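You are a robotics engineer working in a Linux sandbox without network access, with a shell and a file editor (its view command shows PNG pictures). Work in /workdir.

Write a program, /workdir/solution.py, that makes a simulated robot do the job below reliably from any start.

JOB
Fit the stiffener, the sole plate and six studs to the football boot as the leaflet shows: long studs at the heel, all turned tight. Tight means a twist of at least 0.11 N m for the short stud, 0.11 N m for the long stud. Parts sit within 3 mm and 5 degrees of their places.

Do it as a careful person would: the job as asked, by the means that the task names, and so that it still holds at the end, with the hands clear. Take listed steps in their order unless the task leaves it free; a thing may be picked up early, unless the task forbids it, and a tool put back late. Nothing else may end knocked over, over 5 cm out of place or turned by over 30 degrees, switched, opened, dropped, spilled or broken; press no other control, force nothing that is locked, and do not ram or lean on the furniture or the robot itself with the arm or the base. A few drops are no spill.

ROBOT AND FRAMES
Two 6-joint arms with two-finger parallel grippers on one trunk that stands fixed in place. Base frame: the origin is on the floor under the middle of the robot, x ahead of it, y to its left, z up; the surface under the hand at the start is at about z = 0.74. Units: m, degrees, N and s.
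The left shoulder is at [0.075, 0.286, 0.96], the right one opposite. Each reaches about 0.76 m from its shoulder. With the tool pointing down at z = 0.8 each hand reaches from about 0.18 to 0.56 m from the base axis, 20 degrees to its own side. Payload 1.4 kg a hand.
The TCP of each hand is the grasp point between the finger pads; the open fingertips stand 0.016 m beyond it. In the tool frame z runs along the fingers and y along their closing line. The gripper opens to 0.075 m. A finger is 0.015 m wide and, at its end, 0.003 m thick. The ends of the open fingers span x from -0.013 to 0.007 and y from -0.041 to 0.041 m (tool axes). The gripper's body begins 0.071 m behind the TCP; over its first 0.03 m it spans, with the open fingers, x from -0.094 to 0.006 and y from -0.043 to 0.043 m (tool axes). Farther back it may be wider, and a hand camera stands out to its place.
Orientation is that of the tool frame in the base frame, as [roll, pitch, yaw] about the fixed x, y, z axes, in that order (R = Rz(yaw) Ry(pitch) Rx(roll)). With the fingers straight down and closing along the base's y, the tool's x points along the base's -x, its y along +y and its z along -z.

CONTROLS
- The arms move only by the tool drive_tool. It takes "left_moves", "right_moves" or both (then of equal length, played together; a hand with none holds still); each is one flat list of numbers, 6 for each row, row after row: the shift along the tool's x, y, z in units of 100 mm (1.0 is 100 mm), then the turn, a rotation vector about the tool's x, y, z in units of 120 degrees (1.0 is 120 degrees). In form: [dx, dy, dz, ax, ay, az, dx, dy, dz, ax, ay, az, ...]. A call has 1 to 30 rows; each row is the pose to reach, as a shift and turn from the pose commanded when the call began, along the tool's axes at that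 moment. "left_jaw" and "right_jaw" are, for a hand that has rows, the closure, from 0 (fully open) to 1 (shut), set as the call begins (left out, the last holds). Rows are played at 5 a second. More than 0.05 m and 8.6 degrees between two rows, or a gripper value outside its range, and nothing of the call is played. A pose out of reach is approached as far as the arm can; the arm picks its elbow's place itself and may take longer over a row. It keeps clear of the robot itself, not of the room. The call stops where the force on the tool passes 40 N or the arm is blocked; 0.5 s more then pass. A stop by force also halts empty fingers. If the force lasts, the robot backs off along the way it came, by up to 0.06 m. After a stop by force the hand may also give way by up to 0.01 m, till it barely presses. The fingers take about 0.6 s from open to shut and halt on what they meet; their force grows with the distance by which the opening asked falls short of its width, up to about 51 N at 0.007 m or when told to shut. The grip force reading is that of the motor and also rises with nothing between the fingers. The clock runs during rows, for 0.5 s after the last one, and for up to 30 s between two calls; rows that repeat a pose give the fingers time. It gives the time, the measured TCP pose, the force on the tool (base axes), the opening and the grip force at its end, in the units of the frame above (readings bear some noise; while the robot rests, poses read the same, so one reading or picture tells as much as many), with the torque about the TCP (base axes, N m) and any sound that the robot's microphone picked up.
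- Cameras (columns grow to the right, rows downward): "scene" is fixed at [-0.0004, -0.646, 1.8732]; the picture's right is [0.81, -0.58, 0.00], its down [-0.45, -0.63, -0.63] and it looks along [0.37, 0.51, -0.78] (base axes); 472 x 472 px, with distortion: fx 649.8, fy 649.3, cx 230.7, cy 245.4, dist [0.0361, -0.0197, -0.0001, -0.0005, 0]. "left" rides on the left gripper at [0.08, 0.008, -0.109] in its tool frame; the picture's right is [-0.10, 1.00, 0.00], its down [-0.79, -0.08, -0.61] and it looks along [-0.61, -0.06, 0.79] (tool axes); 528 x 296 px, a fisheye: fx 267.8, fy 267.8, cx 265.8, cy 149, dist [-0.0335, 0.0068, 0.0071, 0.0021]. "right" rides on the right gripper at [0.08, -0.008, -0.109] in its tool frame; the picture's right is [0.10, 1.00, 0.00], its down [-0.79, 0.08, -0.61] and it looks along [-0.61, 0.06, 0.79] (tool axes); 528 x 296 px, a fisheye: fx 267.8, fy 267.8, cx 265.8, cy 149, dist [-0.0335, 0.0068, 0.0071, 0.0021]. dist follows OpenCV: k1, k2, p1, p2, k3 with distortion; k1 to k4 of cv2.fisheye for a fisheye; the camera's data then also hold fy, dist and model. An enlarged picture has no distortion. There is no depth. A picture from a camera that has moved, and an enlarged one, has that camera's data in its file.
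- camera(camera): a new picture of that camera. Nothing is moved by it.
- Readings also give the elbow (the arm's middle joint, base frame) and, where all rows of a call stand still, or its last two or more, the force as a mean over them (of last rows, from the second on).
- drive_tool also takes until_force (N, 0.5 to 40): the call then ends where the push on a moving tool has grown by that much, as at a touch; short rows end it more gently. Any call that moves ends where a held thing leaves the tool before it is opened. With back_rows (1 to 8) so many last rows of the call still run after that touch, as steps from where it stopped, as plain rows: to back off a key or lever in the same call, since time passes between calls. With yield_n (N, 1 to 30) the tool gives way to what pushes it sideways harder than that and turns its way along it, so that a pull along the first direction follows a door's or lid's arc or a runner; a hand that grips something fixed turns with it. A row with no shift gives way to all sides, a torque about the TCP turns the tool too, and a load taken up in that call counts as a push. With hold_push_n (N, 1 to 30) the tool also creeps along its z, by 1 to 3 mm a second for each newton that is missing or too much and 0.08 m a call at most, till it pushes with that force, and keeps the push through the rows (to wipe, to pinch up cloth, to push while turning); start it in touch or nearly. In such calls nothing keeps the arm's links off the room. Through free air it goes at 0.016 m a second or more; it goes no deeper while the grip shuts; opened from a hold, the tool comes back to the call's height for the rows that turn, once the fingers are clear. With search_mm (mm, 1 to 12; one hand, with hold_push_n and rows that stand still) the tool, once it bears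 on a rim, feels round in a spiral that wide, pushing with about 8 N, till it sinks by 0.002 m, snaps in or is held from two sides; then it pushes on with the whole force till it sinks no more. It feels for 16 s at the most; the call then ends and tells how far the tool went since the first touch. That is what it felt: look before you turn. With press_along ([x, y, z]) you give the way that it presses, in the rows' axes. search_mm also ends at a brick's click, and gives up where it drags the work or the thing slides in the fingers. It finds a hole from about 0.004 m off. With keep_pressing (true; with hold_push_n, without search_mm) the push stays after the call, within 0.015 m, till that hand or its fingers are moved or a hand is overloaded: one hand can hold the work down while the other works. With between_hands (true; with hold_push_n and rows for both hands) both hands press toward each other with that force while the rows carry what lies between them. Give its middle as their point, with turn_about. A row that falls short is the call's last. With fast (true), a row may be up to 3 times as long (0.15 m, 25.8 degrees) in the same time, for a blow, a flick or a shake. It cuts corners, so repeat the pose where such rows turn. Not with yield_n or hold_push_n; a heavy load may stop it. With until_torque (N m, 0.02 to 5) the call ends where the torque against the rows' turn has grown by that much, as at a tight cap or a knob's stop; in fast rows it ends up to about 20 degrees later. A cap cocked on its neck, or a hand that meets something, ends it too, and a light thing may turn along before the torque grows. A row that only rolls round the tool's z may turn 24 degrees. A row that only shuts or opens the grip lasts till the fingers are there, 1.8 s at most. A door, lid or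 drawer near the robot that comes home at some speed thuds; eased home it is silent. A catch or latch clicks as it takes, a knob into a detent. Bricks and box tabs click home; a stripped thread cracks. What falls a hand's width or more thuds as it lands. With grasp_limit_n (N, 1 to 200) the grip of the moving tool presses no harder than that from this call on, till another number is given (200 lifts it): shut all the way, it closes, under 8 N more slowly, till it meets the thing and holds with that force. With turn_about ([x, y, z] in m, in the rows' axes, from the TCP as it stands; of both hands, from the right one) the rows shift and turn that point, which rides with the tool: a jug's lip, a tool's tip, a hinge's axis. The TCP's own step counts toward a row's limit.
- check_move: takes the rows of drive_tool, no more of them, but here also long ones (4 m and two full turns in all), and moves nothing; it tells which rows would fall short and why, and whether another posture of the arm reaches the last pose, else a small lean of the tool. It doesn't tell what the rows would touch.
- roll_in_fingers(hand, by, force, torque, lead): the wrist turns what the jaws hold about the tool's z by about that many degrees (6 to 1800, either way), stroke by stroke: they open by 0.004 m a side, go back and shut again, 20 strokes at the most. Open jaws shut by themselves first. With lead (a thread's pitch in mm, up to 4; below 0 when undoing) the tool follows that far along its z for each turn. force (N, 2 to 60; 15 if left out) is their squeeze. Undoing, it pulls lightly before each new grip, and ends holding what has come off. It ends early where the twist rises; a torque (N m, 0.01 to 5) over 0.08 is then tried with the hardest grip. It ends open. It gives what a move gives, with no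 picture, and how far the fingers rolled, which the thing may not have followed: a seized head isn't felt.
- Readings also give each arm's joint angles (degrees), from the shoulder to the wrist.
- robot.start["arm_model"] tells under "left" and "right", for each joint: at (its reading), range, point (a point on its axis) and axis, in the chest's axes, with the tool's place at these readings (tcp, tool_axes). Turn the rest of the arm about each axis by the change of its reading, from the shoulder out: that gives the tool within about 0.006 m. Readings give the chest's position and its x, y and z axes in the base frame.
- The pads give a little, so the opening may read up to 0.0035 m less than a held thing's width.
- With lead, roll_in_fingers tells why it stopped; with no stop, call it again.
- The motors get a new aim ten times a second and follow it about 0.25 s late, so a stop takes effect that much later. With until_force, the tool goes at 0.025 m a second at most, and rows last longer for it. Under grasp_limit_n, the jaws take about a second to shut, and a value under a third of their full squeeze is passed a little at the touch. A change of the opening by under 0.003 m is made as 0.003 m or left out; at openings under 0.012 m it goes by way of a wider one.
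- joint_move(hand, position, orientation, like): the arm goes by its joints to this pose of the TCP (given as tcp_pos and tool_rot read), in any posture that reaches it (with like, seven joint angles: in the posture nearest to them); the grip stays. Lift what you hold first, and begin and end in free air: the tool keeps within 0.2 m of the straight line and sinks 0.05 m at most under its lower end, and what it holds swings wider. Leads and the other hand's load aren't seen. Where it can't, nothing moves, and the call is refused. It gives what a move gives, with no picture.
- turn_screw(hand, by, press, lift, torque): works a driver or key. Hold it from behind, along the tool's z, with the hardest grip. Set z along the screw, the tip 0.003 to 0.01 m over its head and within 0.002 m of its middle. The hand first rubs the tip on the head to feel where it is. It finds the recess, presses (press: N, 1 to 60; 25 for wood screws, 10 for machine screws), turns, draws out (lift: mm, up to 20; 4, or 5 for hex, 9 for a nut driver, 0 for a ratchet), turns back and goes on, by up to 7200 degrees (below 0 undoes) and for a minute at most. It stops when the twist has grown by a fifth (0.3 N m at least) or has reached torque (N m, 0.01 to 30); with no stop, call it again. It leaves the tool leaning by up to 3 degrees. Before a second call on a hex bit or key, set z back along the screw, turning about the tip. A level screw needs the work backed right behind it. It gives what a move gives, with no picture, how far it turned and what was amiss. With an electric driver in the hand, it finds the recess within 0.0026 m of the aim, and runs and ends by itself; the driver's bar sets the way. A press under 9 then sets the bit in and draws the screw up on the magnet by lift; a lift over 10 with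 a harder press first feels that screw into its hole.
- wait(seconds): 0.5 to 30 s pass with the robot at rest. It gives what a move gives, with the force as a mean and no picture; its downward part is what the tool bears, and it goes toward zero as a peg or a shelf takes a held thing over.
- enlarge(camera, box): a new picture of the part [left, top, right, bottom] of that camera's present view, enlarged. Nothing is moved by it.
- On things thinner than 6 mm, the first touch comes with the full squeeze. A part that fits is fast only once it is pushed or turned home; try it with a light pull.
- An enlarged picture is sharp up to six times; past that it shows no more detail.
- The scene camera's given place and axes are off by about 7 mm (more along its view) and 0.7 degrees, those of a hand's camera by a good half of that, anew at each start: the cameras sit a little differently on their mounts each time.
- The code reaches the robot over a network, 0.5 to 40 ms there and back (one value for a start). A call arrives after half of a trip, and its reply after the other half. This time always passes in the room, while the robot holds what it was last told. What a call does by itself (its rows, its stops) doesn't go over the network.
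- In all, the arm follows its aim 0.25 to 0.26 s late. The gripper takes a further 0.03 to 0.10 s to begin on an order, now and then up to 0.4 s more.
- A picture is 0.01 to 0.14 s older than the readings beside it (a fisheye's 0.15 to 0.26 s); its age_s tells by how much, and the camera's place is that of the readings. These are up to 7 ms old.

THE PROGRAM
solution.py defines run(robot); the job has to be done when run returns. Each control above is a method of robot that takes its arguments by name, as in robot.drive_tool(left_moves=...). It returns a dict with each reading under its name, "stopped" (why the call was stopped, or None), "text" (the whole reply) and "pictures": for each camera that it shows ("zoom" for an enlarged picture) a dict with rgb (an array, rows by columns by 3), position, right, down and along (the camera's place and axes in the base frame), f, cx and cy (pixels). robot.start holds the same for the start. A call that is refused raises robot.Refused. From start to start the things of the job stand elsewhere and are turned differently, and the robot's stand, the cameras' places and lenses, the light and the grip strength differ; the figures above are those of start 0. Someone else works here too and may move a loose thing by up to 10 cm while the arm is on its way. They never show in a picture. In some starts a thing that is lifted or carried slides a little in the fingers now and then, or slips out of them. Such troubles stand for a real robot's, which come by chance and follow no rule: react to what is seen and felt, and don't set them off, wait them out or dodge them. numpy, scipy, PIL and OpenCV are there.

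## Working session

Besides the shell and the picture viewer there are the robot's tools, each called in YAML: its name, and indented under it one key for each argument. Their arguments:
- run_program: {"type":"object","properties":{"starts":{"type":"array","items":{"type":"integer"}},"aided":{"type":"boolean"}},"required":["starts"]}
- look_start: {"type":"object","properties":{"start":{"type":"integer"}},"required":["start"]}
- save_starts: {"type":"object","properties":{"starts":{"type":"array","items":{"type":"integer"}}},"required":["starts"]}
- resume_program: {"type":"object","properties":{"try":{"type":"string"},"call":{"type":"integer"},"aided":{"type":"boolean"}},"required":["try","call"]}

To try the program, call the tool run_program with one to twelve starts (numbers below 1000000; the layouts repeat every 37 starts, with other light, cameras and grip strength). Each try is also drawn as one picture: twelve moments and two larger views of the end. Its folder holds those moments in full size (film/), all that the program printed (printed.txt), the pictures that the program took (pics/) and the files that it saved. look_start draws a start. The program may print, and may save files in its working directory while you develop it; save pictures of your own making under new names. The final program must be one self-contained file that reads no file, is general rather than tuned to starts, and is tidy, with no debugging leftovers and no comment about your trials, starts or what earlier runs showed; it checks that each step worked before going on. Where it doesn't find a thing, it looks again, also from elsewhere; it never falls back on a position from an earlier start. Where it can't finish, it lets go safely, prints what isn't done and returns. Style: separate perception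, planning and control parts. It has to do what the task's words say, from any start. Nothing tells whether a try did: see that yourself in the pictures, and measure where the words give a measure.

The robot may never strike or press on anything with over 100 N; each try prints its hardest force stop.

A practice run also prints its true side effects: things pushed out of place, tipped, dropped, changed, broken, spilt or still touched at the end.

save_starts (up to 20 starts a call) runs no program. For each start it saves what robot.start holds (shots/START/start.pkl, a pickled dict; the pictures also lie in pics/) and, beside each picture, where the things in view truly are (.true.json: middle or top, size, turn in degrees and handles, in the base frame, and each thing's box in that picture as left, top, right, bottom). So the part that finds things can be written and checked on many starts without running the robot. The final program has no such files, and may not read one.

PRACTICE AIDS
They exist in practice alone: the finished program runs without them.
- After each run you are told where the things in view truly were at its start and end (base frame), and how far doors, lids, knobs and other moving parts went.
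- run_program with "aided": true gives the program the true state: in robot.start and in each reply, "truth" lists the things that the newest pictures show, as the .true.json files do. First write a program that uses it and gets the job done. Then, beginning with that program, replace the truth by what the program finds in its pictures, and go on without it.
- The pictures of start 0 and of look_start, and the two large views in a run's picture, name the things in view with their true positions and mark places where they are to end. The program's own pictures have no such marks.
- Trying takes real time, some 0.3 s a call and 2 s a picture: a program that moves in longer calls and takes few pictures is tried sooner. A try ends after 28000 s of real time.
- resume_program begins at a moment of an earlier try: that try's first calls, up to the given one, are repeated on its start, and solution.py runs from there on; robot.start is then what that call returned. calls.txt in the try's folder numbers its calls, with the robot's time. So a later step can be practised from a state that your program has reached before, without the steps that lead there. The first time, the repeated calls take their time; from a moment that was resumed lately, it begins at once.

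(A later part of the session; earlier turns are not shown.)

```bash
cd /workdir && cat lib.py plot.py ov.py pm.py | head -150; cat runs/019_start1/printed.txt | tail -80; ls runs
```

```text
import glob,pickle,io,base64
exec(''.join(open(f).read() for f in sorted(glob.glob('/workdir/src/[a-z]_*.py'))+['/workdir/dbg.py']))
def load_ck(path):
    class U(pickle.Unpickler):
        def persistent_load(self, p):
            return None if p in('robot','big') else globals()[p[2:]]
    return U(open(path,'rb')).load()[0]
def load_moves(path):
    out=[]
    with open(path,'rb') as f:
        while True:
            try: out.append(pickle.load(f))
            except EOFError: return out
import cv2,numpy as np
def panel(series,title,w=480,h=360):
    im=np.full((h,w,3),255,np.uint8)
    X=np.concatenate([np.asarray(s[0],float) for s in series]);Y=np.concatenate([np.asarray(s[1],float) for s in series])
    x0,x1,y0,y1=X.min(),X.max()+1e-9,Y.min(),Y.max()+1e-9
    P=lambda x,y:(int(45+(x-x0)/(x1-x0)*(w-55)),int(h-25-(y-y0)/(y1-y0)*(h-50)))
    for t in np.linspace(0,1,5):
        cv2.line(im,P(x0,y0+t*(y1-y0)),P(x1,y0+t*(y1-y0)),(225,225,225)); cv2.putText(im,'%.2f'%(y0+t*(y1-y0)),(0,P(x0,y0+t*(y1-y0))[1]+4),0,.4,(0,0,0))
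        cv2.line(im,P(x0+t*(x1-x0),y0),P(x0+t*(x1-x0),y1),(225,225,225)); cv2.putText(im,'%.2f'%(x0+t*(x1-x0)),(P(x0+t*(x1-x0),y0)[0]-25,h-8),0,.4,(0,0,0))
    for k,s in enumerate(series):
        c=[(200,0,0),(0,0,220),(0,150,0),(0,140,220),(160,0,160),(90,90,90)][k%6]; pts=[P(x,y) for x,y in zip(s[0],s[1])]
        if len(s)<3: cv2.polylines(im,[np.array(pts)],False,c,1,cv2.LINE_AA)
        for p in pts: cv2.circle(im,p,2,c,-1)
    cv2.putText(im,title,(50,15),0,.5,(0,0,0)); return im
def save(panels,cols,out='v/a.png'):
    while len(panels)%cols: panels.append(panels[0]*0+255)
    cv2.imwrite(out,np.vstack([np.hstack(panels[i:i+cols]) for i in range(0,len(panels),cols)]))
import sys,glob,cv2,os
from pm import sheet
d=sys.argv[1]; d=d if os.path.isdir(d) else sorted(glob.glob('runs/%s*'%d))[-1]
F=sorted(glob.glob(d+'/o*%s*.jpg'%(sys.argv[2] if len(sys.argv)>2 else '')))
if len(sys.argv)>3: F=eval('F[%s]'%sys.argv[3])
cols=int(sys.argv[4]) if len(sys.argv)>4 else 4
ims=[cv2.imread(f)[...,::-1] for f in F]
sheet(ims,'v/a.png',cols,min(1.5,2000/cols/max(i.shape[1] for i in ims)),[os.path.basename(f)[1:-4] for f in F]); print(len(F))
import pickle,cv2,numpy as np
def sheet(ims,out,cols,sc=1,labels=None):
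    o=[]
    for i,im in enumerate(ims):
        im=cv2.resize(np.ascontiguousarray(im),None,fx=sc,fy=sc,interpolation=cv2.INTER_CUBIC if sc>1 else cv2.INTER_AREA)
        if im.ndim==2: im=cv2.cvtColor(im,cv2.COLOR_GRAY2RGB)
        cv2.putText(im,str(labels[i] if labels else i),(3,14),0,0.5,(255,255,0),1); o.append(im)
    H=max(i.shape[0] for i in o);W=max(i.shape[1] for i in o)
    o=[cv2.copyMakeBorder(i,0,H-i.shape[0],0,W-i.shape[1],0) for i in o]
    while len(o)%cols: o.append(o[0]*0)
    cv2.imwrite(out,np.vstack([np.hstack(o[i:i+cols]) for i in range(0,len(o),cols)])[...,::-1])
   25   26   o014 l calibrate [525.82   2.96 861.82] yaw -89.7 tilt 0.1 0.81 303
   27   29   o016 l calibrate [529.51   4.45 862.55] yaw -89.2 tilt 0.1 0.70 221
   30   32   o018 l calibrate [529.74   1.43 861.69] yaw -89.3 tilt 0.3 0.75 209
   32   35   o020 l calibrate [529.8    1.33 862.05] yaw -89.7 tilt 0.2 0.79 274
   35   38   o022 l calibrate [529.6    1.52 862.48] yaw -89.5 tilt 0.2 0.84 252
   35   38 calibration [ 0.46  0.31  0.01  0.16 -0.94  3.35  0.1   0.03  0.01  0.29  0.56  0.5   0.12  0.01  0.01  0.04  0.05  0.12  0.15  2.24  6.22  0.16  0.14  0.07  0.8   1.26 -0.59 -3.03] misfit 0.968 {1: array([0.32, 1.01, 0.7 , 0.78, 0.69, 0.74]), -1: array([-0.17, -1.33, -0.8 , -1.  , -0.7 , -0.58])}
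   41   42 fingers 1.0
   44   46   o024 r spot boot [529.19 -17.34 848.11] yaw -89.1 tilt 3.6 0.67 240
   47   49   o026 r calibrate [529.52 -12.45 850.67] yaw -89.4 tilt 3.7 0.70 230
   50   52   o028 r calibrate [531.15   0.33 863.64] yaw -89.5 tilt 1.7 0.95 400
   54   55   o030 r calibrate [537.71   5.68 860.63] yaw -87.8 tilt 0.4 0.75 207
   56   58   o032 r calibrate [541.03   4.47 863.05] yaw -88.9 tilt 0.3 0.82 211
   59   61   o034 r calibrate [542.54   7.67 862.15] yaw -89.5 tilt 0.5 0.86 343
   62   64   o036 r calibrate [542.67   7.02 860.69] yaw -89.5 tilt 0.3 0.93 344
   64   67   o038 r calibrate [542.81   6.96 861.85] yaw -89.6 tilt 0.2 0.82 266
   66   70   o040 r calibrate [542.52   8.01 861.37] yaw -89.7 tilt 0.2 0.91 326
   69   73   o042 r calibrate [542.64   8.55 861.67] yaw -89.5 tilt 0.2 0.85 251
   71   76   o044 r calibrate [542.63   8.16 861.6 ] yaw -89.6 tilt 0.0 0.88 308
   71   76 calibration [ -0.4    0.89  -1.36  -2.26   2.59   1.29   0.09   0.02   0.02   0.21   0.27   0.49   0.12   0.01   0.01   0.02   0.15   0.04   1.11  -2.86   0.7    0.62  -0.22  -0.27 -20.23  13.03  -2.02  -0.17] misfit 0.8887 {1: array([0.14, 0.91, 0.65, 0.96, 0.64, 0.61]), -1: array([-0.27, -1.49, -1.06, -0.97, -0.59, -0.68])}
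CHECKPOINT cal 77
   85   86   o045 l spot stiffener [490.24 227.29 733.54] yaw 68.8 tilt 0.7 0.95 111
   91   88   o046 l stiffener [491.95 224.79 736.39] yaw 69.6 tilt 0.4 1.00 122
   98   94   o047 l stiffener [491.   222.99 736.38] yaw 69.3 tilt 0.8 1.00 126
  102   98   o048 l stiffener [491.31 224.95 736.17] yaw 69.5 tilt 0.9 1.00 125
  105  101   o049 l stiffener [490.96 224.51 736.15] yaw 69.4 tilt 1.0 1.00 126
  107  102 gap 0.0111
  109  104   o050 l stiffener [489.3  223.88 771.69] yaw 80.3 tilt 0.5 1.00 99
  115  108   o052 r boot [542.52   7.96 861.2 ] yaw -89.6 tilt 0.1 0.89 251
  121  110   o053 l stiffener [533.56  33.63 893.16] yaw -89.6 tilt 3.3 1.00 98
  129  117   o054 r stiffener [541.72  38.92 863.87] yaw -90.2 tilt 0.6 0.99 97
  129  119   o056 l boot [529.07   0.48 861.93] yaw -89.6 tilt 0.6 0.89 210
  129  120   o057 l stiffener [529.4   33.32 864.11] yaw -89.4 tilt 0.4 1.00 97
  129  120 lay ['(1.0 -0.6 4.7 | 0.0 -0.5 -0.6)', '(-0.8 0.6 4.5 | 0.7 0.4 0.1)'] (0.6 0.5 4.1 | 0.3 0.0 0.1)
  136  126   o058 r stiffener [541.88  39.43 867.53] yaw -90.3 tilt 0.7 0.94 92
  136  128   o060 l boot [528.98  -0.13 861.96] yaw -89.8 tilt 0.6 0.92 236
  136  129   o061 l stiffener [529.74  32.61 867.28] yaw -89.7 tilt 0.8 1.00 97
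  136  129 lay ['(0.5 -0.4 8.4 | 0.4 -0.5 -0.6)', '(-0.7 0.9 7.6 | 0.9 0.3 0.1)'] (-0.0 0.9 7.5 | 0.7 0.0 0.1)
  143  135   o062 r stiffener [542.19  38.13 866.07] yaw -90.4 tilt 0.9 0.94 92
  143  137   o064 l boot [529.52   0.39 861.88] yaw -89.7 tilt 0.5 0.91 233
  143  138   o065 l stiffener [530.09  31.73 866.2 ] yaw -89.7 tilt 0.9 1.00 97
  143  138 lay ['(1.8 -0.1 6.9 | 0.6 -0.5 -0.8)', '(0.7 0.7 6.6 | 1.0 0.2 -0.0)'] (1.5 0.7 6.4 | 0.8 -0.0 -0.1)
  149  143   o066 r stiffener [542.62  38.91 866.06] yaw -90.3 tilt 0.8 0.94 92
  149  145   o068 l boot [529.57   0.43 861.76] yaw -89.7 tilt 0.5 0.89 222
  149  146   o069 l stiffener [530.56  32.67 866.09] yaw -89.6 tilt 1.0 1.00 97
  149  146 lay ['(1.1 0.3 6.9 | 0.6 -0.5 -0.7)', '(-0.2 1.1 6.6 | 1.1 0.2 0.1)'] (0.7 1.1 6.4 | 0.7 -0.0 0.0)
  151  148   o070 r stiffener [542.49  39.61 859.67] yaw -88.9 tilt 1.3 0.98 96
  151  148 lowered (0.3 0.2 0.5 | -1.2 0.4 0.7)
  152  150   o071 r stiffener [542.34  39.58 859.77] yaw -88.8 tilt 1.5 0.98 97
  152  150 pressed (0.4 0.0 0.6 | -1.4 0.4 0.8)
  157  154   o072 r stiffener [543.29  39.9  858.9 ] yaw -88.8 tilt 1.7 0.98 114
  157  154 let go (0.1 1.0 -0.3 | -1.6 0.5 0.8)
  157  154 [([0.53, 0.032, 0.869], -90.0, 0)]
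CHECKPOINT stiff 154
  162  158   o074 l spot sole plate [359.97 280.82 739.65] yaw -74.7 tilt 0.3 0.99 300
  165  161   o076 l sole plate [357.98 279.95 739.71] yaw -74.6 tilt 0.5 0.91 277
  169  165   o078 l sole plate [357.98 280.43 739.35] yaw -74.6 tilt 0.6 0.92 206
  171  166 gap 0.0391
  173  169   o080 l sole plate [354.67 280.02 778.54] yaw -74.5 tilt 1.0 0.86 228
  177  173   o082 r boot [543.15   7.23 861.68] yaw -89.7 tilt 0.4 1.00 216
  183  176   o084 l sole plate [530.35   1.93 897.94] yaw -89.7 tilt 3.0 0.84 214
  192  184   o086 r sole plate [544.15   5.94 876.42] yaw -89.3 tilt 2.4 1.00 228
  192  184 lay ['(1.3 0.9 14.7 | 2.8 -0.2 0.4)'] (1.3 0.9 14.7 | 2.8 -0.2 0.4)
  199  191   o088 r sole plate [543.24   4.15 875.5 ] yaw -89.7 tilt 1.2 1.00 228
  199  191 lay ['(3.1 -0.0 13.8 | 1.1 -0.9 -0.0)'] (3.1 -0.0 13.8 | 1.1 -0.9 -0.0)
  206  198   o090 r sole plate [545.18   7.03 874.87] yaw -89.8 tilt 1.1 1.00 233
  206  198 lay ['(0.2 1.9 13.2 | 1.2 -0.6 -0.1)'] (0.2 1.9 13.2 | 1.2 -0.6 -0.1)
  212  205   o092 r sole plate [544.96   3.85 876.42] yaw -89.8 tilt 1.5 1.00 230
  212  205 lay ['(3.4 1.7 14.7 | 1.5 -0.9 -0.1)'] (3.4 1.7 14.7 | 1.5 -0.9 -0.1)
  219  212   o094 r sole plate [545.46   7.81 875.44] yaw -89.5 tilt 1.1 1.00 231
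  219  212 lay ['(-0.5 2.2 13.8 | 1.1 -0.7 0.2)'] (-0.5 2.2 13.8 | 1.1 -0.7 0.2)
  226  219   o096 r sole plate [545.06   6.25 875.68] yaw -89.6 tilt 1.2 1.00 231
  226  219 lay ['(1.0 1.8 14.0 | 1.2 -0.8 0.1)'] (1.0 1.8 14.0 | 1.2 -0.8 0.1)
  228  222   o098 r sole plate [543.28   7.26 864.06] yaw -89.6 tilt 0.3 1.00 226
  228  222 lowered (-0.0 0.1 2.4 | 0.1 0.0 0.1)
  230  225   o100 r sole plate [543.3    7.36 863.81] yaw -89.7 tilt 0.3 1.00 216
  230  225 pressed (-0.1 0.1 2.1 | 0.1 -0.0 0.0)
  234  230   o102 r sole plate [543.19   7.35 863.81] yaw -89.7 tilt 0.4 1.00 290
  234  230 let go (-0.1 0.0 2.1 | 0.0 0.0 0.0)
  234  230 [([0.531, 0.0, 0.871], -90.0, 0)]
CHECKPOINT plate 230
003_start1
004_start1
005_start1
006_start1
007_start1
008_start1
009_start13
009_start14
009_start20
009_start21
009_start23
009_start30
009_start31
009_start35
010_start1
011_start1
012_start1
013_start1
014_start1
015_start1
016_start1
017_start1
018_start1
019_start1
```

```bash
cd /workdir && cat exp4.py; echo ------; cat exp5.py; echo -----; cat common.py
```

```text
def run(robot):
    robot = Counted(robot); arms = restore(robot); a, l = arms['right'], arms['left']
    boot = level(np.array([543.1, 5.43, 859.71]) * MM, -89.8); lb = l.calibration.boot()
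    hole = carry(boot, [*HOLES[1], INSERT_TOP])
    def side(tag):
        show(l, [l.close_up([carry(lb, [*HOLES[1], .010])], 14 * MM)], tag)
        print(tag, 'corner-hole', (corner(a) - hole) * 1e3, 'hd %.1f' % heading_of(a.tool), 'gap', a.gap, 'F', a.force, 'M', a.moment, tr(robot, 'short stud')[:1], a.aim - a.q)
    def at(z, hd): return corner_pose(hole + rot_z(hd) @ [.001, 0, 0] + [0, 0, z], hd, 40)
    side('a')
    a.settle(at(.013, 30)); side('b')
    for z in (.007, 0.0, -.008, -.016):
        a.move(at(z, 30), pace=.3); side('z%d' % (z * 1e3))
    checkpoint('in', robot, arms)
    for hd in (10, -10, -30):
        a.move(*[at(-.016, h) for h in (hd + 15, hd + 10, hd + 5, hd)], pace=.7); side('t%d' % hd)
    a.move(at(.002, -30)); side('relax')
    a.grip(.03); side('open')
    checkpoint('open', robot, arms)
------

def run(robot):
    robot = Counted(robot); arms = restore(robot); a = arms['right']
    boot = a.calibration.boot(); place = carry(boot, [.04, 0, .045])
    a.move(corner_pose(place + [0, 0, .03], 30, 40), corner_pose(place, 30, 40))
    rec = []
    def look(j):
        views = [a.close_up(carry(boot, np.vstack([at_height(HOLES[:4], 0), [[-.04, 0, 0]]])), 10 * MM)]
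        s = a.locate(views, boot_model, boot, (6, 6, 6, 2, 2, 2), 4)
        rec.append(dict(j=j, aim=a.aim.copy(), q=a.q.copy(), seen=inverse(a.camera) @ s.pose, support=s.support, info=s.information, force=a.force, moment=a.moment))
    base = a.q + a.rest
    a.play(a.rows([base])); look(-1)
    for j, amp in ((0, 1.2), (3, 3.0), (4, 2.4), (1, 2.4), (2, 2.4)):
        for k in list(range(1, 7)) + list(range(5, -7, -1)) + list(range(-5, 1)):
            aim = base.copy(); aim[j] += amp * k / 6
            a.play([aim]); look(j)
    pickle.dump(rec, open('rec.pkl', 'wb'))
-----

def calibrate_fingers(arm):
    tips = [carry(arm.tool, [0, s * arm.gap / 2, 0.008]) for s in (-1, 1)]
    views = [arm.close_up([tip], 15 * MM) for tip in tips]
    model = finger_model(arm.gap)
    corner = shift(*FINGER_CORNER)
    seat = inverse(arm.calibration.mount())
    facing = pose(position=(seat @ corner)[:3, 3])
    frame = slide(views, facing, placed(model, inverse(facing) @ seat), [], 11) @ inverse(facing) @ seat
    s = align(views, frame, model, [], (6, 6, 6, .5, .5, .5), (4, 3, 2, 1.3, .8, .5))
    arm.calibration.add_fingers(s)
    print('fingers', s.support, s.count, arm.calibration.values[18:24])

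def boot_views(arm, guess):
    return [arm.close_up(carry(guess, at_height(HOLES[:4], 0)), 20 * MM), arm.close_up(carry(guess, [[-.11, -.02, 0], [-.11, .02, 0], [.014, 0, 0]]), 15 * MM)]

def calibrate(arm, boot):
    k = 1 if arm.side == 'left' else -1
    shots = []
    # along the boot, across, swing, pitch, height
    for n, (x, y, swing, pitch, z) in enumerate([(.02, -.06, 0, 22, .08), (.06, -.03, 45, 33, .05), (.06, -.03, -45, 33, .05), (0, 0, -30, 46, .04), (0, 0, 30, 46, .04),
                                   (.08, 0, 0, 40, .04), (-.06, -.01, 0, 48, .04), (.04, -.07, 20, 25, .07), (0.05, -.02, -20, 38, .03)]):
        place = carry(boot, [-k * x, y, z])
        arm.move(corner_pose(place, bearing(arm.side, place) + swing, pitch), hold=2)
        guess = arm.calibration.boot() if n > 1 else s.pose if n else boot
        views = boot_views(arm, guess) if n > 1 else [arm.close_up(carry(guess, at_height(SOLE_OUTLINE, 0)), 10 * MM)]
        s = arm.locate(views, boot_model, guess, (10, 10, 10, 4, 4, 4), 25 if n < 3 else 8, 5 if n < 3 else 1)
        for _ in range(2):
            if s.support < .8:
                s = arm.locate(views, boot_model, s.pose, (10, 10, 10, 4, 4, 4), 5, 1)
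        print('boot', fmt(s.pose), round(s.support, 2), s.count, arm.q, arm.slack)
        show(arm, views, 'boot', (boot_model, s.pose))
        shots.append((views, arm.q.copy(), arm.slack, inverse(arm.camera) @ s.pose, arm.blockers()))
        if s.support > .5 and n:
            arm.calibration.add_boot(arm.q, arm.slack, s._replace(pose=inverse(arm.camera) @ s.pose))
    print('   ', arm.calibration.values)
    print(arm.calibration._misfit(arm.calibration.values)[34:].reshape(-1, 6))
    if 0: pickle.dump([([v.__dict__ | {'rgb': v.rgb.astype(np.uint8)} for v in s[0]], *s[1:4]) for s in shots], open('shots_%s.pkl' % arm.side, 'wb'))

def park(a):
    k = 1 if a.side == 'left' else -1
    a.move(pose(attitude(k * 20, 0), (0.25, k * 0.45, 1.0)))

def corner(a): return carry(a.tool, FINGER_CORNER)
def heading_of(T): return np.degrees(np.arctan2(-T[0, 1], T[1, 1]))
def approach(a, goal, above=.008, **k):
    a.move(shift(z=above) @ goal); t = a.reply['t']; m = (corner(a) - carry(goal, FINGER_CORNER)) * 1e3
    ok = a.settle(goal, **k)
    print('  approach', ok, m, (corner(a) - carry(goal, FINGER_CORNER)) * 1e3, round(a.reply['t'] - t, 1))
def tr(robot, word):
    return [(x['centre'], x['yaw'], x['tilt']) for x in truth(robot, word)]
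```

View /workdir/start0/pics/000_scene.png

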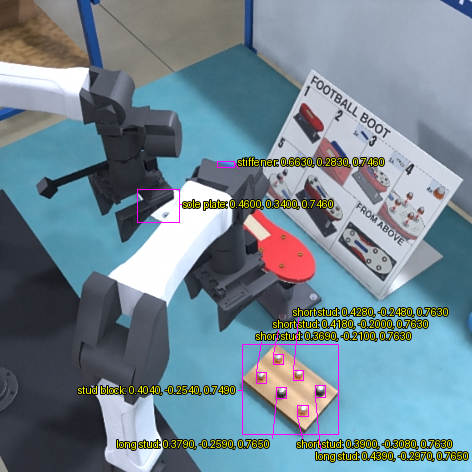

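```bash
cd /workdir && cat exp3.py; for r in 013 014 015 016 017; do echo == $r; tail -25 runs/${r}_start1/printed.txt | cut -c1-260; done; cat shots/1/pics/*scene*.true.json | head -c 3500
```

```text
def run(robot):
    robot = Counted(robot); arms = restore(robot); a, l = arms['right'], arms['left']
    block = level(np.array([545.77, -313.35, 736.72]) * MM, -95.9)
    heel = [False, False, True, False, False, True]
    model = together(*[placed(stud_model(h, False), shift(*s, BLOCK_TOP)) for s, h in zip(BLOCK_SEATS, heel)])
    seat = carry(block, [*BLOCK_SEATS[0], BLOCK_TOP])
    a.move(corner_pose(seat + [0, 0, .035], -7, 40), gap=.032)
    views = [a.close_up([carry(block, [*s, BLOCK_TOP]) for s in BLOCK_SEATS], 15 * MM), a.close_up([seat + [0, 0, .006]], 14 * MM)]
    s = a.locate(views, model, block, (5, 5, 5, .5, .5, 2), 6, 1); block = s.pose
    print('block', fmt(block), s.support); show(a, views, 'block', (model, block))
    stud = block @ level([*BLOCK_SEATS[0], BLOCK_TOP], 30)
    approach(a, corner_pose(stud[:3, 3] + [0, 0, .003], -7, 40))
    views = [a.close_up([stud[:3, 3] + [0, 0, .006]], 14 * MM)]
    s = a.locate(views, stud_model(False), stud, (2, 2, 2, .3, .3, 5))
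    print('before', fmt(s.pose), s.support, 'corner', corner(a) * 1e3, a.gap); show(a, views, 'pre', (stud_model(False), s.pose))
    a.grip(0, 30, rows=6); print('gap', a.gap, a.reply['right_grip_force'], corner(a) * 1e3, a.reply['text'][-200:])
    views = [a.close_up([stud[:3, 3] + [0, 0, .006]], 14 * MM)]
    s = a.locate(views, stud_model(False), s.pose, (2, 2, 2, 2, 2, 5))
    held = inverse(a.tool) @ s.pose
    print('gripped', fmt(s.pose), s.support, held[:3, 3] * 1e3); show(a, views, 'grip', (stud_model(False), s.pose))
    a.move(shift(z=.012) @ a.tool, shift(z=.04) @ a.tool, pace=.3)
    def look(tag):
        views = [a.close_up([carry(a.tool @ held, [0, 0, .004])], 14 * MM)]
        s = a.locate(views, stud_model(False, thread=True), a.tool @ held, (2, 2, 2, 3, 3, 5))
        print(tag, fmt(s.pose), round(s.support, 2), (inverse(a.tool) @ s.pose)[:3, 3] * 1e3, a.gap); show(a, views, tag, (stud_model(False), s.pose))
        return inverse(a.tool) @ s.pose
    held = look('lifted'); print(tr(robot, 'stud'))
    boot = a.calibration.boot(); hole = carry(boot, [*HOLES[1], INSERT_TOP])
    a.move(shift(z=.13) @ a.tool, corner_pose(hole + [0, 0, .06], 30, 40), corner_pose(hole + [0, 0, .025], 30, 40))
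    held = look('over')
    lb = l.calibration.boot()
    l.move(corner_pose(carry(lb, [-.04, -.07, .07]), -55, 50), corner_pose(carry(lb, [-.03, -.07, .012]), -55, 50))
    views = [l.close_up([carry(lb, [*HOLES[1], .015])], 20 * MM)]; show(l, views, 'side', (boot_model, lb))
    views = boot_views(a, boot); s = a.locate(views, boot_model, boot, (4, 4, 4, 1, 1, 1), 4)
    print('boot', fmt(s.pose), s.support); show(a, views, 'boot', (boot_model, s.pose))
    a.held = held
    checkpoint('over', robot, arms)
== 013
     vision [-0.19 -0.65  0.44] 0.75 -1.0
settle False [-0.43  3.21 -1.64] [0.9  0.22 0.96] 9.3 [0.76 1.86 1.47 1.5  1.26 1.16] [0.84 2.3  1.59 1.5  1.17 1.05]
     vision [-0.46 -0.7   0.87] 0.81 0.1406454019317514
boot [527.99   6.31 856.12] yaw -86.3 tilt 0.8 0.64 149 [528 528] [-34.14  42.14  48.77  68.44   0.49  -1.  ] -1.0
    [-0.08 -0.53 -0.21  0.19  0.45  0.16 -0.    0.06  0.19  0.3   0.3  -0.    0.2   0.41  1.81  6.07 -0.03 -0.01  0.06 -0.55  1.81 -0.37 -0.08]
    cpu 0.22948651600000014
boot [530.05   2.32 862.73] yaw -86.6 tilt 1.2 0.55 132 [528 528] [-33.89  48.02  45.52  64.01  15.3  -37.5 ] 0.28067243929538455
    [ 0.56 -0.96  0.38  0.29 -0.77  2.78 -0.    0.05  0.2   0.3   0.24  0.    0.06  0.48  1.92  6.1   0.02 -0.05  0.14 -1.12 -0.5   0.36 -2.48]
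    cpu 0.256726923
boot [525.33   5.1  865.41] yaw -89.4 tilt 0.5 0.79 183 [528 528] [-25.94  47.34  47.79  64.07 -14.11  32.6 ] 1.0
    [ 0.45  0.17 -1.05  0.39 -0.46  2.12 -0.    0.06  0.15  0.31  0.78  0.   -0.09 -0.27  2.23  6.01  0.16  0.28  0.26  2.09  3.63 -0.92 -1.93]
    cpu 0.18175957799999987
boot [529.09   0.72 862.68] yaw -88.9 tilt 1.3 0.56 135 [528 528] [-36.07  30.4   82.62  24.22   0.81  -2.8 ] -1.0
    [ 0.81 -0.52 -0.33  0.16 -0.91  3.86 -0.    0.05  0.2   0.46  1.09  0.    0.01  0.8   2.7   5.96  0.38 -0.22  0.1  -0.44  1.35  0.3  -3.73]
    cpu 0.2808860879999999
boot [526.8    5.37 861.95] yaw -89.7 tilt 0.4 0.58 137 [528 528] [-38.79  40.2   65.7   43.    29.7  -44.2 ] -1.0
    [ 0.83 -0.71  0.02  0.43 -0.92  3.7   0.    0.05  0.11  0.6   0.29  0.    0.02  1.14  2.83  6.08  0.43 -0.38  0.14 -0.7   0.26  2.   -3.69]
    cpu 0.26798412199999966
boot [527.74   6.86 866.3 ] yaw -90.4 tilt 0.2 0.72 173 [528 528] [-23.22  37.93  71.32  39.9  -27.1   35.6 ] 1.0
    [ 0.82 -0.76 -0.06  0.67 -0.79  3.71 -0.    0.05  0.13  0.55  0.73  0.    0.    1.13  2.44  6.06  0.27 -0.36  0.1  -1.54 -0.27  2.2  -3.78]
    cpu 0.17849680499999998
boot [526.38   5.6  865.03] yaw -89.8 tilt 0.6 0.66 104 [528 528] [-26.42  45.5   53.11  70.01   1.19  -4.7 ] -1.0
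    [ 0.8   0.03 -1.07  0.65 -0.83  3.54 -0.    0.03  0.21  0.55  0.85  0.    0.04  0.94  2.42  6.08  0.26 -0.27  0.08  0.13  1.05 -0.2  -3.51]
    cpu 0.15667489100000065
{1: array([0.23, 1.12, 0.92, 1.06, 0.71, 0.72]), -1: array([-0.24, -1.51, -1.25, -1.12, -0.77, -0.7 ])}
== 014
 [-0.68 -1.37  0.99  0.18 -2.7  -1.85]
 [ 0.91  0.14  0.65  1.24 -0.66 -1.43]
 [ 0.64  0.19 -1.94 -0.56  0.5   4.14]]
boot [531.26 -16.02 849.05] yaw -89.3 tilt 4.1 0.57 136 [34.95 43.64 45.58 65.82  0.48  0.2 ] 1.0
boot [529.29  -0.16 861.04] yaw -88.9 tilt 1.7 0.89 219 [ 23.46  39.3   65.91  52.31  22.79 -45.4 ] -1.0
boot [539.63   4.13 864.49] yaw -89.2 tilt 0.3 0.89 227 [ 33.83  38.7   66.89  54.39 -27.19  44.4 ] 1.0
boot [541.73   4.95 863.98] yaw -89.1 tilt 0.0 0.86 221 [ 38.63  38.07  76.47  27.49 -26.99  25.2 ] 1.0
boot [540.39   2.02 863.34] yaw -89.6 tilt 0.8 0.92 356 [ 27.28  38.66  74.84  28.31  22.29 -27.7 ] -1.0
boot [544.91   2.14 862.97] yaw -90.1 tilt 0.3 0.97 311 [25.6  29.43 87.79 25.28 -2.4  -1.2 ] -1.0
boot [544.11   4.88 861.02] yaw -89.5 tilt 0.3 0.79 217 [38.75 37.43 77.89 18.38 -2.49 -0.7 ] 1.0
boot [539.98   3.74 859.73] yaw -89.4 tilt 0.8 0.86 253 [ 31.8   33.87  66.78  57.5    6.6  -20.5 ] -1.0
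boot [542.02   5.2  862.39] yaw -89.8 tilt 0.4 0.84 224 [ 32.49  32.2   84.23  30.13 -16.51  17.5 ] 1.0
    [ -0.65  -0.61   0.98  -3.15   2.58   1.03   0.     0.09  -0.1    0.26   0.47  -0.     0.04   1.09  -2.65   0.68   0.71  -0.23  -0.12 -19.74  10.34  -2.94  -0.36]
[[ 0.02 -0.02 -0.05 -0.39 -0.44  0.31]
 [-1.76 -6.31 -0.75 -3.93 -0.04  0.9 ]
 [ 1.12 -0.42 -2.77 -0.61 -1.03 -2.93]
 [-0.11  0.8   1.33  0.43 -2.56  0.96]
 [ 1.1   0.38 -1.07  0.1   0.06 -4.65]
 [-0.25  1.04  2.23  2.9   0.18 -1.23]
 [-3.44 -1.64  0.72 -0.78  1.    4.2 ]
 [ 0.07 -0.08  0.4  -0.78  1.78  1.27]
 [-0.15  3.07  2.87  5.25 -0.45 -1.5 ]
 [ 2.56 -0.2  -3.49 -2.55 -0.01  1.54]]
CHECKPOINT cal 60
True /workdir/runs/014_start1
== 015
 [-0.1   0.28  0.62 -0.62  1.58  0.39]
 [ 0.45 -0.1  -1.37 -0.51  1.05 -0.01]]
CHECKPOINT cal 60
block [ 544.58 -315.67  736.22] yaw -96.0 tilt 0.5 0.7386018237082067 243 [-2.12 31.9  89.82 35.02 -0.91 -3.1 ]
0 [-1.46 -0.3   0.88] 0.72 32.5 [-2.1  -0.65  1.96] 55.5 0.76
1 [-1.24 -0.08 -0.17] 0.78 22.5 [-1.68 -0.25  0.35] 49.7 0.73
2 [-0.87  0.03 -0.45] 0.75 27.5 [-1.5  -0.03  0.65] 51.5 0.79
3 [-1.18 -0.03 -0.39] 0.76 25.0 [-1.69 -0.04  0.22] 50.1 0.76
4 [-1.1   0.02  0.3 ] 0.63 27.5 [-1.57  0.18  1.2 ] 53.4 0.71
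5 [-0.54 -0.1  -0.99] 0.89 30.0 [-1.55  0.18  0.27] 55.4 0.92
block [ 546.5  -313.5   737.28] yaw -96.0 tilt 0.4 0.8386075949367089 265 [ -6.69  28.29 112.08   5.19  14.3  -22.4 ]
0 [-2.42 -0.58 -0.26] 0.94 32.5 [-2.62 -0.79 -0.07] 56.0 0.95
1 [-2.17 -0.18 -1.54] 0.98 32.5 [-2.82 -0.6  -1.12] 57.3 0.97
2 [-2.24  0.11 -1.07] 0.89 30.0 [-3.41 -0.54  0.04] 54.7 0.9
3 [-2.6  -0.11 -1.56] 0.92 25.0 [-3.39 -0.4  -1.03] 50.3 0.89
4 [-3.    0.06 -0.66] 0.83 25.0 [-3.29  0.03 -0.37] 51.1 0.85
5 [-2.22  0.01 -1.87] 0.98 25.0 [-2.57 -0.01 -1.63] 51.2 0.97
block [ 545.77 -313.35  736.72] yaw -95.9 tilt 0.1 0.7834394904458599 246 [  1.44  27.62 120.14  -3.58   9.01 -15.8 ]
0 [-1.67  0.07 -0.02] 0.93 30.0 [-2.57 -0.31  0.53] 53.9 0.95
1 [-1.47  0.49 -0.68] 0.94 25.0 [-2.1   0.31 -0.4 ] 50.1 0.97
2 [-1.27  0.54 -0.45] 0.92 27.5 [-1.81  0.5  -0.12] 52.4 0.95
3 [-1.34  0.66 -0.76] 0.77 27.5 [-1.69  0.65 -0.6 ] 52.5 0.84
4 [-1.57  0.71 -0.13] 1.0 32.5 [-1.87  0.79  0.08] 56.3 1.0
5 [-0.42  0.52 -1.07] 0.98 35.0 [-0.74  0.6  -0.92] 56.6 0.97
CHECKPOINT block 84
== 016
block [ 544.49 -313.87  736.38] yaw -97.0 tilt 0.4 0.8530120481927711
  approach True [-3.67 -1.85  5.41] [0.15 0.02 0.32] 6.7
before [ 523.94 -260.66  753.72] yaw -66.6 tilt 0.3 0.9264705882352942 corner [ 526.03 -261.13  757.69] 0.0317
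gap 0.0132 26.5 [ 526.06 -261.13  757.8 ] _elbow: [0.2289, -0.2779, 1.177]
right joints allow a turn about the tool's z of: [110.0, -130.0]
chest position: [0.0001, -0.0, 0.9598]
chest axes: [[1.0, 0.0, 0.0], [0.0, 1.0, 0.0], [0.0, 0.0, 1.0]]
gripped [ 523.47 -261.06  753.97] yaw -65.8 tilt 0.4 0.9516129032258065 [10.44 -0.27 17.26]
lifted [ 526.01 -261.85  796.31] yaw -66.4 tilt 0.2 0.95 [10.73 -0.26 16.6 ] 0.0132
[([0.512, -0.271, 0.804], -98.0, 0), ([0.499, -0.367, 0.763], -96.0, 0), ([0.56, -0.273, 0.763], -96.0, 0), ([0.554, -0.323, 0.763], -96.0, 0), ([0.504, -0.317, 0.765], -96.0, 0), ([0.548, -0.373, 0.765], -96.0, 0), ([0.529, -0.32, 0.749], -96.0, 0)]
over [519.61 -85.26 881.01] yaw -31.0 tilt 1.1 0.33 [11.1  -0.38 15.68] 0.0132
boot [543.1    5.43 859.71] yaw -89.8 tilt 0.5 0.9073482428115016
CHECKPOINT over 106
== 017
a corner-hole [-0.29 -0.35 19.88] hd 27.9 gap 0.0132 F [-0.2  0.2  0.9] M [0.05 0.11 0.01] [([0.509, -0.089, 0.889], -61.0, 1)] [-0.45  0.41  0.4  -1.35 -0.19 -0.38]
b corner-hole [ 1.27  0.79 12.67] hd 30.0 gap 0.0134 F [-1.2  0.4 -1.6] M [ 0.01 -0.04 -0.03] [([0.508, -0.091, 0.879], -58.0, 4)] [-0.05 -0.28 -0.23 -0.05  0.05  0.08]
z7 corner-hole [ 3.13  1.63 11.61] hd 30.0 gap 0.0134 F [-1.7  1.4  3.1] M [-0.07  0.08  0.1 ] [([0.512, -0.091, 0.879], -59.0, 4)] [-0.36  1.19  1.05 -1.29 -0.88  0.84]
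z0 corner-hole [ 3.55  1.81 10.88] hd 30.0 gap 0.0134 F [-0.7  0.8  9.2] M [-0.02  0.2   0.07] [([0.513, -0.091, 0.879], -59.0, 4)] [-0.18  1.85  1.51 -2.06 -0.6   0.23]
z-8 corner-hole [ 4.    2.02 10.61] hd 30.0 gap 0.0134 F [-2.4 -0.8 12.1] M [-0.06  0.15  0.  ] [([0.513, -0.091, 0.879], -59.0, 4)] [-0.17  2.73  1.73 -2.65 -0.61  0.23]
z-16 corner-hole [9.37 4.44 6.04] hd 30.0 gap 0.0132 F [-2.3 -0.5  8.1] M [-0.07  0.1   0.  ] [([0.518, -0.089, 0.875], -60.0, 11)] [-0.18  2.85  1.3  -0.69 -0.5   0.23]
CHECKPOINT in 122
t10 corner-hole [12.26  4.53  6.69] hd 10.2 gap 0.0132 F [-7.1 -4.7  4.4] M [ 0.06 -0.02  0.09] [([0.52, -0.089, 0.875], -79.0, 11)] [ 0.27  2.58 -0.18  1.92 -0.71  1.16]
t-10 corner-hole [13.78  3.59  6.3 ] hd -10.3 gap 0.0132 F [-6.2 -3.6  3.4] M [ 0.07 -0.03  0.06] [([0.521, -0.089, 0.875], -100.0, 11)] [ 0.24  2.58 -0.49  2.71  0.04  1.14]
t-30 corner-hole [13.84  2.43  5.22] hd -30.4 gap 0.0132 F [-5.2 -5.8  3. ] M [0.09 0.   0.08] [([0.522, -0.089, 0.875], -120.0, 12)] [ 0.32  2.58 -0.51  2.8   0.38  1.07]
relax corner-hole [10.22  1.31  7.  ] hd -30.7 gap 0.0132 F [-4.3 -5.2 -1.5] M [-0.08 -0.11  0.02] [([0.518, -0.089, 0.876], -120.0, 13)] [ 0.21  1.11 -1.06  3.38  1.57  0.12]
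open corner-hole [ 0.39 -1.8   3.79] hd -30.4 gap 0.0302 F [-5.3 -5.3 -1.1] M [-0.03 -0.06 -0.03] [([0.521, -0.092, 0.874], -121.0, 33)] [ 0.25  0.88 -0.43  0.23  0.68  0.12]
CHECKPOINT open 132
{"time_s": 0.0, "things": [{"name": "stiffener", "centre": [0.495, 0.224, 0.746], "size": [0.09, 0.026, 0.012], "yaw": -111.0, "tilt": 0, "foot_top_z": [0.74, 0.752], "box": [167, 198, 189, 229]}, {"name": "sole plate", "centre": [0.362, 0.278, 0.746], "size": [0.28, 0.099, 0.012], "yaw": -75.0, "tilt": 0, "foot_top_z": [0.74, 0.752], "box": [62, 195, 169, 261]}, {"name": "short stud", "centre": [0.51, -0.268, 0.763], "size": [0.019, 0.019, 0.02], "yaw": -97.0, "tilt": 0, "foot_top_z": [0.753, 0.773], "box": [342, 354, 353, 364]}, {"name": "short stud", "centre": [0.499, -0.367, 0.763], "size": [0.019, 0.019, 0.02], "yaw": -97.0, "tilt": 0, "foot_top_z": [0.753, 0.773], "box": [380, 398, 392, 410]}, {"name": "short stud", "centre": [0.56, -0.274, 0.763], "size": [0.019, 0.019, 0.02], "yaw": -97.0, "tilt": 0, "foot_top_z": [0.753, 0.773], "box": [363, 340, 374, 351]}, {"name": "short stud", "centre": [0.554, -0.323, 0.763], "size": [0.019, 0.019, 0.02], "yaw": -97.0, "tilt": 0, "foot_top_z": [0.753, 0.773], "box": [382, 361, 393, 373]}, {"name": "long stud", "centre": [0.505, -0.317, 0.765], "size": [0.019, 0.019, 0.024], "yaw": -97.0, "tilt": 0, "foot_top_z": [0.753, 0.777], "box": [361, 374, 372, 387]}, {"name": "long stud", "centre": [0.548, -0.373, 0.765], "size": [0.019, 0.019, 0.024], "yaw": -97.0, "tilt": 0, "foot_top_z": [0.753, 0.777], "box": [402, 382, 414, 395]}]}
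```

```bash
cd /workdir && ls runs/019_start1 | head -5; ls runs/019_start1/pics | tail -5; ls runs/017_start1; python ov.py 017 "" "0:12" 4
```

```text
calls.txt
ck_cal.pkl
ck_plate.pkl
ck_stiff.pkl
film
254_zoom.png
258_zoom.json
258_zoom.png
259_zoom.json
259_zoom.png
calls.txt
ck_in.pkl
ck_open.pkl
film
film.png
moves.pkl
o001_a.jpg
o002_b.jpg
o003_z7.jpg
o004_z0.jpg
o005_z-8.jpg
o006_z-16.jpg
o007_t10.jpg
o008_t-10.jpg
o009_t-30.jpg
o010_relax.jpg
o011_open.jpg
pics
printed.txt
solution.py
11
```

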